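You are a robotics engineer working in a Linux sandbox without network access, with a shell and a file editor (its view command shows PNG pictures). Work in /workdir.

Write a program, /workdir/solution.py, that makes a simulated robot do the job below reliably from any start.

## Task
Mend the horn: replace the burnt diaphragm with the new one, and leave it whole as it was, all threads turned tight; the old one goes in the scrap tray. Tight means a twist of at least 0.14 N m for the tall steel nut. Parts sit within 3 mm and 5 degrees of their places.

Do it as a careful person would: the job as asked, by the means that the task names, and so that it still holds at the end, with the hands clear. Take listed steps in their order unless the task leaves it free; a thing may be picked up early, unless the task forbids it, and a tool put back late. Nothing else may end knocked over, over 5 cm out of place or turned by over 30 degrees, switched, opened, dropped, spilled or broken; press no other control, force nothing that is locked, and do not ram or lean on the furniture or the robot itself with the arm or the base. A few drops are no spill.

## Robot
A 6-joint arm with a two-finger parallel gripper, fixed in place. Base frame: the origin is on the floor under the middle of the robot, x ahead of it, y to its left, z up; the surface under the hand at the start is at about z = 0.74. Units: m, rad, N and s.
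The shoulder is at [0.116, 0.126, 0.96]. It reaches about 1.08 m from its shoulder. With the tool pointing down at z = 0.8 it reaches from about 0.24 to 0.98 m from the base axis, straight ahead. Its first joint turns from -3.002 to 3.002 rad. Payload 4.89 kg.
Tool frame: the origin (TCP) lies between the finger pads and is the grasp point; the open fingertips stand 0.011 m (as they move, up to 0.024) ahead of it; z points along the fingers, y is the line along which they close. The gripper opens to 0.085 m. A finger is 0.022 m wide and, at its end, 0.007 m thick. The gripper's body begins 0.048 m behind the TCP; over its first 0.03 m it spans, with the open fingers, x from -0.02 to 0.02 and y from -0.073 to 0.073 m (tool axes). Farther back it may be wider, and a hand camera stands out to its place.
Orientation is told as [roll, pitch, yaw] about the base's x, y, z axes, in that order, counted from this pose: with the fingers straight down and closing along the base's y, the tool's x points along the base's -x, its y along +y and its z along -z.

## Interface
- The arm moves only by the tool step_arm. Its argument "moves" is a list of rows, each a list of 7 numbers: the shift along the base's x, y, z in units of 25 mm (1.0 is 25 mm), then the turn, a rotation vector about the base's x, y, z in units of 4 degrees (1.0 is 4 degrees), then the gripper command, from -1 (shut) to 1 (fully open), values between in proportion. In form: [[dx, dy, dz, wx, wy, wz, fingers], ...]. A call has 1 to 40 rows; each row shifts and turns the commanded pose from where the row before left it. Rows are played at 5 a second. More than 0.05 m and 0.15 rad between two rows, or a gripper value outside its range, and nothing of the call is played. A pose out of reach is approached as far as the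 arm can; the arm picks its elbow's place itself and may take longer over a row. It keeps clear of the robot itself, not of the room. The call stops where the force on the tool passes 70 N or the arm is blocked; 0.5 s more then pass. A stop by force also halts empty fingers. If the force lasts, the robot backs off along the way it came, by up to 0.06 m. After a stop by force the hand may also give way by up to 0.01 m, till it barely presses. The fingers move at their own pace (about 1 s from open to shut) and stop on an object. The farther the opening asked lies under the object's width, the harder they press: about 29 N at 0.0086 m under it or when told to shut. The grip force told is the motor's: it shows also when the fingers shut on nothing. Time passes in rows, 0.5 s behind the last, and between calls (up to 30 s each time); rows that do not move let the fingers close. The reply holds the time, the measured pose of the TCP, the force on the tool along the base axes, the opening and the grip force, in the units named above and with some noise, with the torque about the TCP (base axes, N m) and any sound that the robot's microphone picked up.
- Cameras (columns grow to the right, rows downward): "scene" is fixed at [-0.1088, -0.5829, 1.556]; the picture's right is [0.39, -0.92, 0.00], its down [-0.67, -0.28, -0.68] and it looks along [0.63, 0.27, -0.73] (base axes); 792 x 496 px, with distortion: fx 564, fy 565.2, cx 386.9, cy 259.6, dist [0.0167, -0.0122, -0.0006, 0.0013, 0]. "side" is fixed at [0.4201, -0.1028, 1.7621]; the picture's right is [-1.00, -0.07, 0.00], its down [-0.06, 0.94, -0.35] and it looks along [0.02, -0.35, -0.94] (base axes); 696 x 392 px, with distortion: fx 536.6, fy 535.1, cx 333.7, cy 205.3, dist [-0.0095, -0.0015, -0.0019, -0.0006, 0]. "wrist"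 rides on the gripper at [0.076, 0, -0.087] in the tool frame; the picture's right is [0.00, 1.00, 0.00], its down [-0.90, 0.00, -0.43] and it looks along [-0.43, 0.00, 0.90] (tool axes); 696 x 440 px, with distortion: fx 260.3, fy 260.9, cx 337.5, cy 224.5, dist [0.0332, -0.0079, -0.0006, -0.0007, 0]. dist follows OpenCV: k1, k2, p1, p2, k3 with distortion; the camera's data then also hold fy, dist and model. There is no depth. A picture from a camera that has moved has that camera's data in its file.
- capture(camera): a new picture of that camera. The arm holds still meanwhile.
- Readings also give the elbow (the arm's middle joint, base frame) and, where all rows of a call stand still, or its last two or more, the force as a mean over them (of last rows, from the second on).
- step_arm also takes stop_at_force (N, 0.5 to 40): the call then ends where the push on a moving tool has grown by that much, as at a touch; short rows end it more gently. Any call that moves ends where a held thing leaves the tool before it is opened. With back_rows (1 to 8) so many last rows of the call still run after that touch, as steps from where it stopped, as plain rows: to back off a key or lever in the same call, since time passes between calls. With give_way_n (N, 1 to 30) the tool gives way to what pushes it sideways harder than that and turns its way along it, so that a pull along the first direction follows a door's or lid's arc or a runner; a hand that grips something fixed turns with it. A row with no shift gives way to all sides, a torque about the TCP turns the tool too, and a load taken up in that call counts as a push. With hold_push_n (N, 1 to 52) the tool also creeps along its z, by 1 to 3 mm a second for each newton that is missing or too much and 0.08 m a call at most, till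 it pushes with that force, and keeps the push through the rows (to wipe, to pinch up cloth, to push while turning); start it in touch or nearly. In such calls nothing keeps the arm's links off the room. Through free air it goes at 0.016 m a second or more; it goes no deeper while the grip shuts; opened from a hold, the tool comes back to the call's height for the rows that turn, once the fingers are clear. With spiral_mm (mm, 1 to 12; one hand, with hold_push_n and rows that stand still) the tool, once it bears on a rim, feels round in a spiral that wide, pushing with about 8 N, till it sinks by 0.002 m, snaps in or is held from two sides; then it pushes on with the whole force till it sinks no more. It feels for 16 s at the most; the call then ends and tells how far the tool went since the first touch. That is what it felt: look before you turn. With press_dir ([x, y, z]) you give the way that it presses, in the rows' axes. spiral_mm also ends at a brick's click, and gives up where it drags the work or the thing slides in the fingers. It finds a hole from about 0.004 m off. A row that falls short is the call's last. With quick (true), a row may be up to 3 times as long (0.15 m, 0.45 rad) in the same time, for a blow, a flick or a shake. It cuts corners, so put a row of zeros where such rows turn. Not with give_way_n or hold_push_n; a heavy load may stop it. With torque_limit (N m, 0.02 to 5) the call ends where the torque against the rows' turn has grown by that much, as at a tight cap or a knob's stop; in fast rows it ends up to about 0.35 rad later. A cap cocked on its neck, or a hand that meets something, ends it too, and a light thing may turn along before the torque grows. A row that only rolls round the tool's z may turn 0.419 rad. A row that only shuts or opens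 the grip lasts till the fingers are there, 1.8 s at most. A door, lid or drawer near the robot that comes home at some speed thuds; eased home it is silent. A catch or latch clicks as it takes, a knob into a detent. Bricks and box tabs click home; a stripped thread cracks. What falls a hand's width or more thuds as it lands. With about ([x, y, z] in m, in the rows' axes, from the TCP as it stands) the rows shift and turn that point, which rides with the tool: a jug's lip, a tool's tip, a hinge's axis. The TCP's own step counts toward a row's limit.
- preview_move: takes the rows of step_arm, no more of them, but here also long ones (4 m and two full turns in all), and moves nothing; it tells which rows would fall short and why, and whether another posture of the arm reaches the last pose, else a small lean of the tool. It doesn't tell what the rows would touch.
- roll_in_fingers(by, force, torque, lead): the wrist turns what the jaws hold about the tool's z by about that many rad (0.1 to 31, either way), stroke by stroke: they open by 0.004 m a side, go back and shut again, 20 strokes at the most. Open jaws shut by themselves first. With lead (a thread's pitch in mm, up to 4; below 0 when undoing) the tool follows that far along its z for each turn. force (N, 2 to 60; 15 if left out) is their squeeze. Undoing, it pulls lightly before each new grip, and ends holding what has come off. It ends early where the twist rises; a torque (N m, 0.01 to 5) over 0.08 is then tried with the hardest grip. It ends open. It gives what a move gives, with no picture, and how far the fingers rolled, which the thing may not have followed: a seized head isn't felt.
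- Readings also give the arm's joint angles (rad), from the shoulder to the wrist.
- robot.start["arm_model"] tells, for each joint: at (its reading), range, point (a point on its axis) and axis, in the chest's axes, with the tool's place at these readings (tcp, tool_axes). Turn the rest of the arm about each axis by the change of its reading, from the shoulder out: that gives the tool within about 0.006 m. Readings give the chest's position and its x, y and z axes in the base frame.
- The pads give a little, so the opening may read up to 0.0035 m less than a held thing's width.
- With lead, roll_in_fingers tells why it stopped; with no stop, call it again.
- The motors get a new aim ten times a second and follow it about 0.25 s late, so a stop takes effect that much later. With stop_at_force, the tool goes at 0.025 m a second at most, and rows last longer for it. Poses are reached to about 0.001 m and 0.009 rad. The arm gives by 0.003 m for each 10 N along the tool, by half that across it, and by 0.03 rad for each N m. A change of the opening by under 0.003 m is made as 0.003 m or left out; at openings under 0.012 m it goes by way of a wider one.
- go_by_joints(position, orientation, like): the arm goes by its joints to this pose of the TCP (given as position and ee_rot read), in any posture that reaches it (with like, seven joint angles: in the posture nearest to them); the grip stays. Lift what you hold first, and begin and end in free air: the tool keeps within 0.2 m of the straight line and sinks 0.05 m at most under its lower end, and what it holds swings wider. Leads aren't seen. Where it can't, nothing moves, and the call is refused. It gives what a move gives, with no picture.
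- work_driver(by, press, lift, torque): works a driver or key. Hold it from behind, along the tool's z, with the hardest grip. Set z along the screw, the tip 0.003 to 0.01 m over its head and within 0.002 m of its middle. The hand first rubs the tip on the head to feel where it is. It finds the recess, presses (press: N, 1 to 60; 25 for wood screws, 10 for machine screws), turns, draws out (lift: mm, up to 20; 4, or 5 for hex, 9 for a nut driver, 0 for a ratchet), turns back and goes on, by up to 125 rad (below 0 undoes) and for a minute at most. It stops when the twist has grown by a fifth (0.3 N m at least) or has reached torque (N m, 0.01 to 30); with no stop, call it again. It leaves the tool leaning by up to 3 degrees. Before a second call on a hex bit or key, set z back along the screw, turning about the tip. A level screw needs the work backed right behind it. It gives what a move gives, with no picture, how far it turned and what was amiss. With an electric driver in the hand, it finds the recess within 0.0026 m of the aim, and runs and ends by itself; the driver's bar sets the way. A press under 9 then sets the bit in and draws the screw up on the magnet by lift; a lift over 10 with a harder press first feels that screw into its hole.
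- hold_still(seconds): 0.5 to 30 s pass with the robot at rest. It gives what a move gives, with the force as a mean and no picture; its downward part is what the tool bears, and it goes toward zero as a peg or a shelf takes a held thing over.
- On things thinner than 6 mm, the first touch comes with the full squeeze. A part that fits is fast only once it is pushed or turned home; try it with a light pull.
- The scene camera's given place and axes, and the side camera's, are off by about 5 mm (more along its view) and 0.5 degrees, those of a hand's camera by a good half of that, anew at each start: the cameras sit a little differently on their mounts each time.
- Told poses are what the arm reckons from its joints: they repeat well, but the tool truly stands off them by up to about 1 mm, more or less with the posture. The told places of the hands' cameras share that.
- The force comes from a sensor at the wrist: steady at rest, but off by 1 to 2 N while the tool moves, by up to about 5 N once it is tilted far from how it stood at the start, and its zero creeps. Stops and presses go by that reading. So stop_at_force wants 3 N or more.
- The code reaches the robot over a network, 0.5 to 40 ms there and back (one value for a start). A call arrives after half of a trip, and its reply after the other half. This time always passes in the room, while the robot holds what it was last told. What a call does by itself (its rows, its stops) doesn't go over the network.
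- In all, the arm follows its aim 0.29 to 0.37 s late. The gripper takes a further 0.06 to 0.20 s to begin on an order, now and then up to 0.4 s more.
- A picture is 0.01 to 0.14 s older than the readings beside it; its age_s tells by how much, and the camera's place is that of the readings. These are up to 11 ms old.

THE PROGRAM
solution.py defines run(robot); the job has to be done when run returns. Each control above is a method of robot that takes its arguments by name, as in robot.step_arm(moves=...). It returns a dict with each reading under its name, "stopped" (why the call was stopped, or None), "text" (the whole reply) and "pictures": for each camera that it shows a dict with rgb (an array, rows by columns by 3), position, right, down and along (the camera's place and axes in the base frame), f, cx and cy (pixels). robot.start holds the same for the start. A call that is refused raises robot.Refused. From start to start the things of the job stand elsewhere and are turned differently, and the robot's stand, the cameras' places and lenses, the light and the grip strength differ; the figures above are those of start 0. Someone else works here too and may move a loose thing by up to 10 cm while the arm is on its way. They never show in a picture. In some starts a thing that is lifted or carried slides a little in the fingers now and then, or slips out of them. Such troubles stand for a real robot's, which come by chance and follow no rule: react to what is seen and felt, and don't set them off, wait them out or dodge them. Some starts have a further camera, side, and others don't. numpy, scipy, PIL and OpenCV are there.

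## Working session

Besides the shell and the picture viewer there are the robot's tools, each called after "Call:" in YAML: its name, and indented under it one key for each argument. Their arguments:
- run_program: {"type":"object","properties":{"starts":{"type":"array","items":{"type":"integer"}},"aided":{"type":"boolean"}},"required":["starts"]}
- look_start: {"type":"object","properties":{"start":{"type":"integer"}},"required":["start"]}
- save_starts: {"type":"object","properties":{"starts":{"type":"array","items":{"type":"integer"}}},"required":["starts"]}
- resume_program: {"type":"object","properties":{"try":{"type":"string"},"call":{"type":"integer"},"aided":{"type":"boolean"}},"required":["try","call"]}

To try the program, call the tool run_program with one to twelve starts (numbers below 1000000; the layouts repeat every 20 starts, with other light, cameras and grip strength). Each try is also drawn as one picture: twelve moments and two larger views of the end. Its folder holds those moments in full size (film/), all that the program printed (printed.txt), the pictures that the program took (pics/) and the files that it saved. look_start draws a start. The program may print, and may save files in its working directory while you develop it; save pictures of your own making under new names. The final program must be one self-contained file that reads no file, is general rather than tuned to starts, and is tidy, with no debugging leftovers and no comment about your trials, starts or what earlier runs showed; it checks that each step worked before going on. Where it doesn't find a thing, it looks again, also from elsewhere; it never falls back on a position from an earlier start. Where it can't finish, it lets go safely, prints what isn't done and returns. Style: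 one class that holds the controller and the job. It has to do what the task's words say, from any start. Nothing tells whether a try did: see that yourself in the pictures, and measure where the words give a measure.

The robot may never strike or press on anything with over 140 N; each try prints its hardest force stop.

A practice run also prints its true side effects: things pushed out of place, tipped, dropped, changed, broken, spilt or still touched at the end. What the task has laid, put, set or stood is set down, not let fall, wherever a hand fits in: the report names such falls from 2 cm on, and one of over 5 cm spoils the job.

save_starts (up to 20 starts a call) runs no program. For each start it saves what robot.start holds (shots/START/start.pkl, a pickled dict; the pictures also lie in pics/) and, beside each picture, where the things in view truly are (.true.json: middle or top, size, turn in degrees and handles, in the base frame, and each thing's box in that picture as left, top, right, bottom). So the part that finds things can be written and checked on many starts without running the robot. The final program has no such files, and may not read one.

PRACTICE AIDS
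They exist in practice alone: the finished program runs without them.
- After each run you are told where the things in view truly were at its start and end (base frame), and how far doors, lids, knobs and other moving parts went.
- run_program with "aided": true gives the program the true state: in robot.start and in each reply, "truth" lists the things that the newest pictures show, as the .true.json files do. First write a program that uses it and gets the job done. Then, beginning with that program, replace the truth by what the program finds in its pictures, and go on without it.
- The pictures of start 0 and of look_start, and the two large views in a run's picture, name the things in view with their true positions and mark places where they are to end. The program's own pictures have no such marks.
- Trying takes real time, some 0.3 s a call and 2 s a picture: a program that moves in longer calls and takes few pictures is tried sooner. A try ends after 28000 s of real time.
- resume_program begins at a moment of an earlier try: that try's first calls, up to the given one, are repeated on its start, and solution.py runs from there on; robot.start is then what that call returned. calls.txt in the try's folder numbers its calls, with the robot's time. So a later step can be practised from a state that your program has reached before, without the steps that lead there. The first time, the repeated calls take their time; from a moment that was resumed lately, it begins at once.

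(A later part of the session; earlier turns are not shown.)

Call:
run_program:
  starts: [72,73,74,75,76,77,78,79,92,95,97,99]
  aided: false

```text
start 72: the program ran to its end; ended at 1207 s after 676 calls; force stops 0; side effects: none; picture: runs/037_start72/film.png
truly, at the start (base frame, m): new diaphragm middle [0.549, -0.384, 0.773], turned -108.0 degrees; blue rear cover middle [0.667, -0.3, 0.864], turned -135.0 degrees; tall steel nut middle [0.697, -0.33, 0.866], turned -135.0 degrees; tall steel nut middle [0.678, -0.259, 0.866], turned -135.0 degrees; tall steel nut middle [0.627, -0.311, 0.866], turned -135.0 degrees; scrap tray top [0.507, -0.563, 0.744], turned -134.0 degrees
truly, at the end (base frame, m): new diaphragm middle [0.667, -0.299, 0.851], turned -135.0 degrees; blue rear cover middle [0.666, -0.3, 0.864], turned -135.0 degrees; tall steel nut middle [0.697, -0.33, 0.866], turned -26.0 degrees; tall steel nut middle [0.678, -0.259, 0.866], turned 145.0 degrees; tall steel nut middle [0.626, -0.311, 0.866], turned -42.0 degrees; burnt diaphragm middle [0.508, -0.563, 0.753], turned -153.0 degrees; scrap tray top [0.507, -0.563, 0.744], turned -134.0 degrees; horn body middle [0.667, -0.3, 0.799], turned -135.0 degrees; green spares carton middle [0.549, -0.384, 0.752], turned -133.0 degrees; horn tweeter leaflet middle [0.708, -0.647, 0.873], turned -145.0 degrees; scrap tray middle [0.507, -0.563, 0.751], turned -134.0 degrees
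Trying again: nut 2 has left the fingers
The horn is mended.

start 73: the program ran to its end; ended at 1171 s after 643 calls; force stops 0; side effects: none; picture: runs/037_start73/film.png
truly, at the start (base frame, m): new diaphragm middle [0.582, 0.113, 0.773], turned -71.0 degrees; blue rear cover middle [0.584, 0.26, 0.864], turned -90.0 degrees; tall steel nut middle [0.626, 0.26, 0.866], turned -90.0 degrees; tall steel nut middle [0.563, 0.297, 0.866], turned -90.0 degrees; tall steel nut middle [0.563, 0.224, 0.866], turned -90.0 degrees; scrap tray top [0.554, -0.06, 0.744], turned -103.0 degrees
truly, at the end (base frame, m): new diaphragm middle [0.582, 0.26, 0.851], turned -90.0 degrees; blue rear cover middle [0.582, 0.259, 0.864], turned -90.0 degrees; tall steel nut middle [0.624, 0.26, 0.866], turned 8.0 degrees; tall steel nut middle [0.561, 0.296, 0.866], turned -57.0 degrees; tall steel nut middle [0.561, 0.223, 0.866], turned -3.0 degrees; burnt diaphragm middle [0.554, -0.061, 0.753], turned -113.0 degrees; scrap tray top [0.554, -0.06, 0.744], turned -103.0 degrees; horn body middle [0.582, 0.26, 0.799], turned -90.0 degrees; green spares carton middle [0.582, 0.113, 0.752], turned -96.0 degrees; horn tweeter leaflet middle [0.86, 0.062, 0.873], turned -94.0 degrees; scrap tray middle [0.554, -0.06, 0.751], turned -103.0 degrees
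The horn is mended.

start 74: the program ran to its end; ended at 1242 s after 658 calls; force stops 0; side effects: none; picture: runs/037_start74/film.png
truly, at the start (base frame, m): new diaphragm middle [0.529, -0.379, 0.773], turned -87.0 degrees; blue rear cover middle [0.667, -0.3, 0.864], turned -135.0 degrees; tall steel nut middle [0.697, -0.33, 0.866], turned -135.0 degrees; tall steel nut middle [0.678, -0.259, 0.866], turned -135.0 degrees; tall steel nut middle [0.627, -0.311, 0.866], turned -135.0 degrees; scrap tray top [0.435, -0.522, 0.744], turned -116.0 degrees; green spares carton middle [0.529, -0.379, 0.752], turned -112.0 degrees; scrap tray middle [0.435, -0.522, 0.751], turned -116.0 degrees; horn body middle [0.668, -0.3, 0.799], turned -135.0 degrees; black thumb nut middle [0.291, -0.585, 0.75], turned -135.0 degrees; black thumb nut middle [0.324, -0.618, 0.75], turned -135.0 degrees; blue relay middle [0.363, -0.649, 0.753], turned -143.0 degrees
truly, at the end (base frame, m): new diaphragm middle [0.669, -0.3, 0.851], turned -135.0 degrees; blue rear cover middle [0.669, -0.3, 0.864], turned -135.0 degrees; tall steel nut middle [0.699, -0.329, 0.866], turned -94.0 degrees; tall steel nut middle [0.68, -0.259, 0.866], turned -90.0 degrees; tall steel nut middle [0.628, -0.31, 0.866], turned -49.0 degrees; burnt diaphragm middle [0.436, -0.523, 0.753], turned -157.0 degrees; scrap tray top [0.435, -0.522, 0.744], turned -116.0 degrees; horn body middle [0.669, -0.299, 0.799], turned -135.0 degrees; green spares carton middle [0.529, -0.379, 0.752], turned -112.0 degrees; horn tweeter leaflet middle [0.724, -0.629, 0.873], turned -138.0 degrees; scrap tray middle [0.435, -0.522, 0.751], turned -116.0 degrees
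The horn is mended.

start 75: the program ran to its end; ended at 1148 s after 630 calls; force stops 0; side effects: none; picture: runs/037_start75/film.png
truly, at the start (base frame, m): new diaphragm middle [0.497, 0.1, 0.773], turned -68.0 degrees; blue rear cover middle [0.534, 0.26, 0.864], turned -90.0 degrees; tall steel nut middle [0.576, 0.26, 0.866], turned -90.0 degrees; tall steel nut middle [0.513, 0.297, 0.866], turned -90.0 degrees; tall steel nut middle [0.513, 0.224, 0.866], turned -90.0 degrees; scrap tray top [0.631, 0.039, 0.744], turned -81.0 degrees; scrap tray middle [0.631, 0.039, 0.751], turned -81.0 degrees; green spares carton middle [0.497, 0.1, 0.752], turned -93.0 degrees; blue relay middle [0.566, -0.202, 0.753], turned -98.0 degrees; black thumb nut middle [0.516, -0.208, 0.75], turned -90.0 degrees; black thumb nut middle [0.469, -0.208, 0.75], turned -90.0 degrees; clamp disc middle [0.572, -0.28, 0.762], turned -90.0 degrees; rubber pad middle [0.486, -0.28, 0.762], turned -90.0 degrees; horn tweeter leaflet middle [0.849, 0.131, 0.873], turned -93.0 degrees; disc rest middle [0.529, -0.28, 0.75], turned -90.0 degrees; horn body middle [0.534, 0.26, 0.799], turned -90.0 degrees
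truly, at the end (base frame, m): new diaphragm middle [0.534, 0.26, 0.851], turned -90.0 degrees; blue rear cover middle [0.534, 0.259, 0.864], turned -90.0 degrees; tall steel nut middle [0.576, 0.259, 0.866], turned 3.0 degrees; tall steel nut middle [0.513, 0.296, 0.866], turned -36.0 degrees; tall steel nut middle [0.513, 0.223, 0.866], turned -3.0 degrees; burnt diaphragm middle [0.632, 0.039, 0.753], turned -100.0 degrees; scrap tray top [0.631, 0.039, 0.744], turned -81.0 degrees; horn body middle [0.534, 0.26, 0.799], turned -90.0 degrees; green spares carton middle [0.497, 0.1, 0.752], turned -93.0 degrees; scrap tray middle [0.631, 0.039, 0.751], turned -81.0 degrees; horn tweeter leaflet middle [0.849, 0.131, 0.873], turned -93.0 degrees
The horn is mended.

start 76: the program ran to its end; ended at 1185 s after 647 calls; force stops 0; side effects: none; picture: runs/037_start76/film.png
truly, at the start (base frame, m): new diaphragm middle [0.45, -0.399, 0.773], turned -116.0 degrees; blue rear cover middle [0.597, -0.3, 0.864], turned -135.0 degrees; tall steel nut middle [0.626, -0.33, 0.866], turned -135.0 degrees; tall steel nut middle [0.608, -0.259, 0.866], turned -135.0 degrees; tall steel nut middle [0.556, -0.311, 0.866], turned -135.0 degrees; scrap tray top [0.327, -0.465, 0.744], turned -130.0 degrees; horn body middle [0.597, -0.3, 0.799], turned -135.0 degrees
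truly, at the end (base frame, m): new diaphragm middle [0.596, -0.3, 0.851], turned -135.0 degrees; blue rear cover middle [0.595, -0.301, 0.864], turned -136.0 degrees; tall steel nut middle [0.626, -0.33, 0.866], turned -77.0 degrees; tall steel nut middle [0.607, -0.26, 0.866], turned -49.0 degrees; tall steel nut middle [0.556, -0.311, 0.866], turned -32.0 degrees; burnt diaphragm middle [0.327, -0.466, 0.753], turned -165.0 degrees; scrap tray top [0.327, -0.465, 0.744], turned -130.0 degrees; horn body middle [0.596, -0.301, 0.799], turned -135.0 degrees; green spares carton middle [0.45, -0.399, 0.752], turned -141.0 degrees; scrap tray middle [0.327, -0.465, 0.751], turned -130.0 degrees; horn tweeter leaflet middle [0.655, -0.677, 0.873], turned -133.0 degrees
The horn is mended.

start 77: the program ran to its end; ended at 1139 s after 638 calls; force stops 0; side effects: none; picture: runs/037_start77/film.png
truly, at the start (base frame, m): new diaphragm middle [0.484, 0.055, 0.773], turned -35.0 degrees; blue rear cover middle [0.534, 0.21, 0.864], turned -90.0 degrees; tall steel nut middle [0.576, 0.21, 0.866], turned -90.0 degrees; tall steel nut middle [0.513, 0.246, 0.866], turned -90.0 degrees; tall steel nut middle [0.513, 0.174, 0.866], turned -90.0 degrees; scrap tray top [0.448, -0.109, 0.744], turned -115.0 degrees; green spares carton middle [0.484, 0.055, 0.752], turned -60.0 degrees; scrap tray middle [0.448, -0.109, 0.751], turned -115.0 degrees; horn tweeter leaflet middle [0.799, 0.021, 0.873], turned -108.0 degrees; horn body middle [0.534, 0.21, 0.799], turned -90.0 degrees; blue relay middle [0.566, -0.252, 0.753], turned -98.0 degrees; black thumb nut middle [0.516, -0.258, 0.75], turned -90.0 degrees; black thumb nut middle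 [0.469, -0.258, 0.75], turned -90.0 degrees; clamp disc middle [0.572, -0.33, 0.762], turned -90.0 degrees; rubber pad middle [0.486, -0.33, 0.762], turned -90.0 degrees; disc rest middle [0.529, -0.33, 0.75], turned -90.0 degrees
truly, at the end (base frame, m): new diaphragm middle [0.533, 0.211, 0.851], turned -89.0 degrees; blue rear cover middle [0.533, 0.21, 0.864], turned -91.0 degrees; tall steel nut middle [0.576, 0.211, 0.866], turned -10.0 degrees; tall steel nut middle [0.513, 0.247, 0.866], turned 13.0 degrees; tall steel nut middle [0.513, 0.175, 0.866], turned 17.0 degrees; burnt diaphragm middle [0.449, -0.11, 0.753], turned -126.0 degrees; scrap tray top [0.448, -0.109, 0.744], turned -115.0 degrees; horn body middle [0.534, 0.211, 0.799], turned -90.0 degrees; green spares carton middle [0.484, 0.055, 0.752], turned -60.0 degrees; horn tweeter leaflet middle [0.799, 0.021, 0.873], turned -108.0 degrees; scrap tray middle [0.448, -0.109, 0.751], turned -115.0 degrees
The horn is mended.

start 78: the program ran to its end; ended at 1290 s after 672 calls; force stops 0; side effects: none; picture: runs/037_start78/film.png
truly, at the start (base frame, m): new diaphragm middle [0.689, -0.347, 0.773], turned -146.0 degrees; blue rear cover middle [0.774, -0.194, 0.864], turned -135.0 degrees; tall steel nut middle [0.803, -0.223, 0.866], turned -135.0 degrees; tall steel nut middle [0.784, -0.153, 0.866], turned -135.0 degrees; tall steel nut middle [0.733, -0.205, 0.866], turned -135.0 degrees; scrap tray top [0.507, -0.365, 0.744], turned -142.0 degrees; rubber pad middle [0.358, -0.542, 0.762], turned -135.0 degrees; black thumb nut middle [0.397, -0.479, 0.75], turned -135.0 degrees; black thumb nut middle [0.43, -0.512, 0.75], turned -135.0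 degrees; disc rest middle [0.388, -0.572, 0.75], turned -135.0 degrees; ring transformer middle [0.293, -0.611, 0.755], turned -135.0 degrees; clamp disc middle [0.419, -0.602, 0.762], turned -135.0 degrees; blue relay middle [0.47, -0.543, 0.753], turned -143.0 degrees; scrap tray middle [0.507, -0.365, 0.751], turned -142.0 degrees; wing nut middle [0.349, -0.668, 0.748], turned -105.0 degrees
truly, at the end (base frame, m): new diaphragm middle [0.774, -0.195, 0.851], turned -135.0 degrees; blue rear cover middle [0.774, -0.194, 0.864], turned -134.0 degrees; tall steel nut middle [0.804, -0.224, 0.866], turned -127.0 degrees; tall steel nut middle [0.785, -0.154, 0.866], turned -34.0 degrees; tall steel nut middle [0.733, -0.205, 0.866], turned -40.0 degrees; burnt diaphragm middle [0.507, -0.367, 0.753], turned -143.0 degrees; scrap tray top [0.507, -0.365, 0.744], turned -142.0 degrees; horn body middle [0.774, -0.194, 0.799], turned -135.0 degrees; green spares carton middle [0.689, -0.347, 0.752], turned -171.0 degrees; horn tweeter leaflet middle [0.944, -0.463, 0.873], turned -134.0 degrees; scrap tray middle [0.507, -0.365, 0.751], turned -142.0 degrees
The horn is mended.

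start 79: the program ran to its end; ended at 1241 s after 695 calls; force stops 0; side effects: none; picture: runs/037_start79/film.png
truly, at the start (base frame, m): new diaphragm middle [0.655, -0.336, 0.773], turned -87.0 degrees; blue rear cover middle [0.809, -0.229, 0.864], turned -135.0 degrees; tall steel nut middle [0.839, -0.259, 0.866], turned -135.0 degrees; tall steel nut middle [0.82, -0.189, 0.866], turned -135.0 degrees; tall steel nut middle [0.768, -0.24, 0.866], turned -135.0 degrees; scrap tray top [0.601, -0.537, 0.744], turned -135.0 degrees; black thumb nut middle [0.432, -0.514, 0.75], turned -135.0 degrees; rubber pad middle [0.393, -0.577, 0.762], turned -135.0 degrees; black thumb nut middle [0.465, -0.547, 0.75], turned -135.0 degrees; blue relay middle [0.505, -0.579, 0.753], turned -143.0 degrees; clamp disc middle [0.454, -0.638, 0.762], turned -135.0 degrees; disc rest middle [0.423, -0.607, 0.75], turned -135.0 degrees; scrap tray middle [0.601, -0.537, 0.751], turned -135.0 degrees; ring transformer middle [0.328, -0.646, 0.755], turned -135.0 degrees; wing nut middle [0.385, -0.703, 0.748], turned -105.0 degrees; green spares carton middle [0.655, -0.336, 0.752], turned -112.0 degrees
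truly, at the end (base frame, m): new diaphragm middle [0.808, -0.229, 0.851], turned -134.0 degrees; blue rear cover middle [0.808, -0.229, 0.864], turned -134.0 degrees; tall steel nut middle [0.838, -0.258, 0.866], turned -28.0 degrees; tall steel nut middle [0.819, -0.188, 0.866], turned 51.0 degrees; tall steel nut middle [0.768, -0.24, 0.866], turned -30.0 degrees; burnt diaphragm middle [0.601, -0.538, 0.753], turned -145.0 degrees; scrap tray top [0.601, -0.537, 0.744], turned -135.0 degrees; horn body middle [0.809, -0.229, 0.799], turned -135.0 degrees; green spares carton middle [0.655, -0.336, 0.752], turned -112.0 degrees; horn tweeter leaflet middle [0.888, -0.554, 0.873], turned -128.0 degrees
Trying again: nut 2 has left the fingers
The horn is mended.

start 92: the program ran to its end; ended at 1191 s after 651 calls; force stops 0; side effects: none; picture: runs/037_start92/film.png
truly, at the start (base frame, m): new diaphragm middle [0.549, -0.384, 0.773], turned -108.0 degrees; blue rear cover middle [0.667, -0.3, 0.864], turned -135.0 degrees; tall steel nut middle [0.697, -0.33, 0.866], turned -135.0 degrees; tall steel nut middle [0.678, -0.259, 0.866], turned -135.0 degrees; tall steel nut middle [0.627, -0.311, 0.866], turned -135.0 degrees; scrap tray top [0.507, -0.563, 0.744], turned -134.0 degrees; horn body middle [0.667, -0.3, 0.799], turned -135.0 degrees; green spares carton middle [0.549, -0.384, 0.752], turned -133.0 degrees
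truly, at the end (base frame, m): new diaphragm middle [0.668, -0.3, 0.851], turned -136.0 degrees; blue rear cover middle [0.667, -0.3, 0.864], turned -137.0 degrees; tall steel nut middle [0.697, -0.33, 0.866], turned -39.0 degrees; tall steel nut middle [0.678, -0.259, 0.866], turned -25.0 degrees; tall steel nut middle [0.626, -0.31, 0.866], turned -28.0 degrees; burnt diaphragm middle [0.508, -0.563, 0.753], turned -152.0 degrees; scrap tray top [0.507, -0.563, 0.744], turned -134.0 degrees; horn body middle [0.667, -0.3, 0.799], turned -136.0 degrees; green spares carton middle [0.549, -0.384, 0.752], turned -133.0 degrees; horn tweeter leaflet middle [0.708, -0.647, 0.873], turned -145.0 degrees; scrap tray middle [0.507, -0.563, 0.751], turned -134.0 degrees
The horn is mended.

start 95: the program ran to its end; ended at 2348 s after 1285 calls; force stops 0; side effects: none; picture: runs/037_start95/film.png
truly, at the start (base frame, m): new diaphragm middle [0.497, 0.1, 0.773], turned -68.0 degrees; blue rear cover middle [0.534, 0.26, 0.864], turned -90.0 degrees; tall steel nut middle [0.576, 0.26, 0.866], turned -90.0 degrees; tall steel nut middle [0.513, 0.297, 0.866], turned -90.0 degrees; tall steel nut middle [0.513, 0.224, 0.866], turned -90.0 degrees; scrap tray top [0.631, 0.039, 0.744], turned -81.0 degrees; green spares carton middle [0.497, 0.1, 0.752], turned -93.0 degrees; scrap tray middle [0.631, 0.039, 0.751], turned -81.0 degrees; horn body middle [0.534, 0.26, 0.799], turned -90.0 degrees; horn tweeter leaflet middle [0.849, 0.131, 0.873], turned -93.0 degrees; blue relay middle [0.566, -0.202, 0.753], turned -98.0 degrees; black thumb nut middle [0.516, -0.208, 0.75], turned -90.0 degrees
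truly, at the end (base frame, m): new diaphragm middle [0.534, 0.26, 0.851], turned -90.0 degrees; orange damping ring middle [0.289, 0.146, 0.745], turned -103.0 degrees; blue rear cover middle [0.512, 0.439, 0.759], turned -58.0 degrees; tall steel nut middle [0.363, 0.259, 0.756], turned -124.0 degrees; tall steel nut middle [0.374, 0.199, 0.756], turned -135.0 degrees; tall steel nut middle [0.373, 0.319, 0.756], turned -115.0 degrees; burnt diaphragm middle [0.631, 0.038, 0.753], turned -100.0 degrees; scrap tray top [0.631, 0.039, 0.744], turned -81.0 degrees; green spares carton middle [0.497, 0.1, 0.752], turned -93.0 degrees; horn body middle [0.534, 0.26, 0.799], turned -90.0 degrees
Trying again: the damping ring has left the fingers
Trying again: the damping ring has left the fingers
Trying again: the fingers did not close on the damping ring
Trying again: the fingers did not close on the damping ring
Trying again: the fingers did not close on the damping ring
Trying again: the fingers did not close on the damping ring
Trying again: the fingers did not close on the damping ring
Trying again: the fingers did not close on the damping ring
Trying again: the fingers did not close on the damping ring
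Trying again: the fingers did not close on the damping ring
Trying again: the fingers did not close on the damping ring
Trying again: the fingers did not close on the damping ring
Trying again: the fingers did not close on the damping ring
Trying again: the fingers did not close on the damping ring
Trying again: the fingers did not close on the damping ring
Trying again: the fingers did not close on the damping ring
Stopped: the fingers did not close on the damping ring. Not done: putting on the damping ring, putting on the cover, screwing on nut 1, screwing on nut 2, screwing on nut 3, checking nut 1, checking nut 2, checking nut 3

start 97: the program ran to its end; ended at 1444 s after 817 calls; force stops 0; side effects: none; picture: runs/037_start97/film.png
truly, at the start (base frame, m): new diaphragm middle [0.484, 0.055, 0.773], turned -35.0 degrees; blue rear cover middle [0.534, 0.21, 0.864], turned -90.0 degrees; tall steel nut middle [0.576, 0.21, 0.866], turned -90.0 degrees; tall steel nut middle [0.513, 0.246, 0.866], turned -90.0 degrees; tall steel nut middle [0.513, 0.174, 0.866], turned -90.0 degrees; scrap tray top [0.448, -0.109, 0.744], turned -115.0 degrees; horn body middle [0.534, 0.21, 0.799], turned -90.0 degrees; green spares carton middle [0.484, 0.055, 0.752], turned -60.0 degrees
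truly, at the end (base frame, m): new diaphragm middle [0.534, 0.211, 0.851], turned -88.0 degrees; blue rear cover middle [0.533, 0.211, 0.864], turned -89.0 degrees; tall steel nut middle [0.576, 0.212, 0.866], turned 24.0 degrees; tall steel nut middle [0.512, 0.247, 0.866], turned -45.0 degrees; tall steel nut middle [0.514, 0.174, 0.866], turned -9.0 degrees; burnt diaphragm middle [0.449, -0.11, 0.753], turned -125.0 degrees; scrap tray top [0.448, -0.109, 0.744], turned -115.0 degrees; horn body middle [0.534, 0.211, 0.799], turned -89.0 degrees; green spares carton middle [0.484, 0.055, 0.752], turned -60.0 degrees; horn tweeter leaflet middle [0.799, 0.021, 0.873], turned -108.0 degrees; scrap tray middle [0.448, -0.109, 0.751], turned -115.0 degrees
Trying again: nut 1 has left the fingers
Trying again: nut 1 has left the fingers
Trying again: nut 1 has left the fingers
Trying again: the cover is not seen in its place
The horn is mended.

start 99: the program ran to its end; ended at 1143 s after 633 calls; force stops 0; side effects: none; picture: runs/037_start99/film.png
truly, at the start (base frame, m): new diaphragm middle [0.655, -0.336, 0.773], turned -87.0 degrees; blue rear cover middle [0.809, -0.229, 0.864], turned -135.0 degrees; tall steel nut middle [0.839, -0.259, 0.866], turned -135.0 degrees; tall steel nut middle [0.82, -0.189, 0.866], turned -135.0 degrees; tall steel nut middle [0.768, -0.24, 0.866], turned -135.0 degrees; scrap tray top [0.601, -0.537, 0.744], turned -135.0 degrees
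truly, at the end (base frame, m): new diaphragm middle [0.81, -0.229, 0.851], turned -135.0 degrees; blue rear cover middle [0.809, -0.229, 0.864], turned -135.0 degrees; tall steel nut middle [0.839, -0.258, 0.866], turned -39.0 degrees; tall steel nut middle [0.82, -0.188, 0.866], turned -34.0 degrees; tall steel nut middle [0.768, -0.239, 0.866], turned -41.0 degrees; burnt diaphragm middle [0.603, -0.538, 0.753], turned -145.0 degrees; scrap tray top [0.601, -0.537, 0.744], turned -135.0 degrees; horn body middle [0.809, -0.229, 0.799], turned -135.0 degrees; green spares carton middle [0.655, -0.336, 0.752], turned -112.0 degrees; horn tweeter leaflet middle [0.888, -0.554, 0.873], turned -128.0 degrees
The horn is mended.
```

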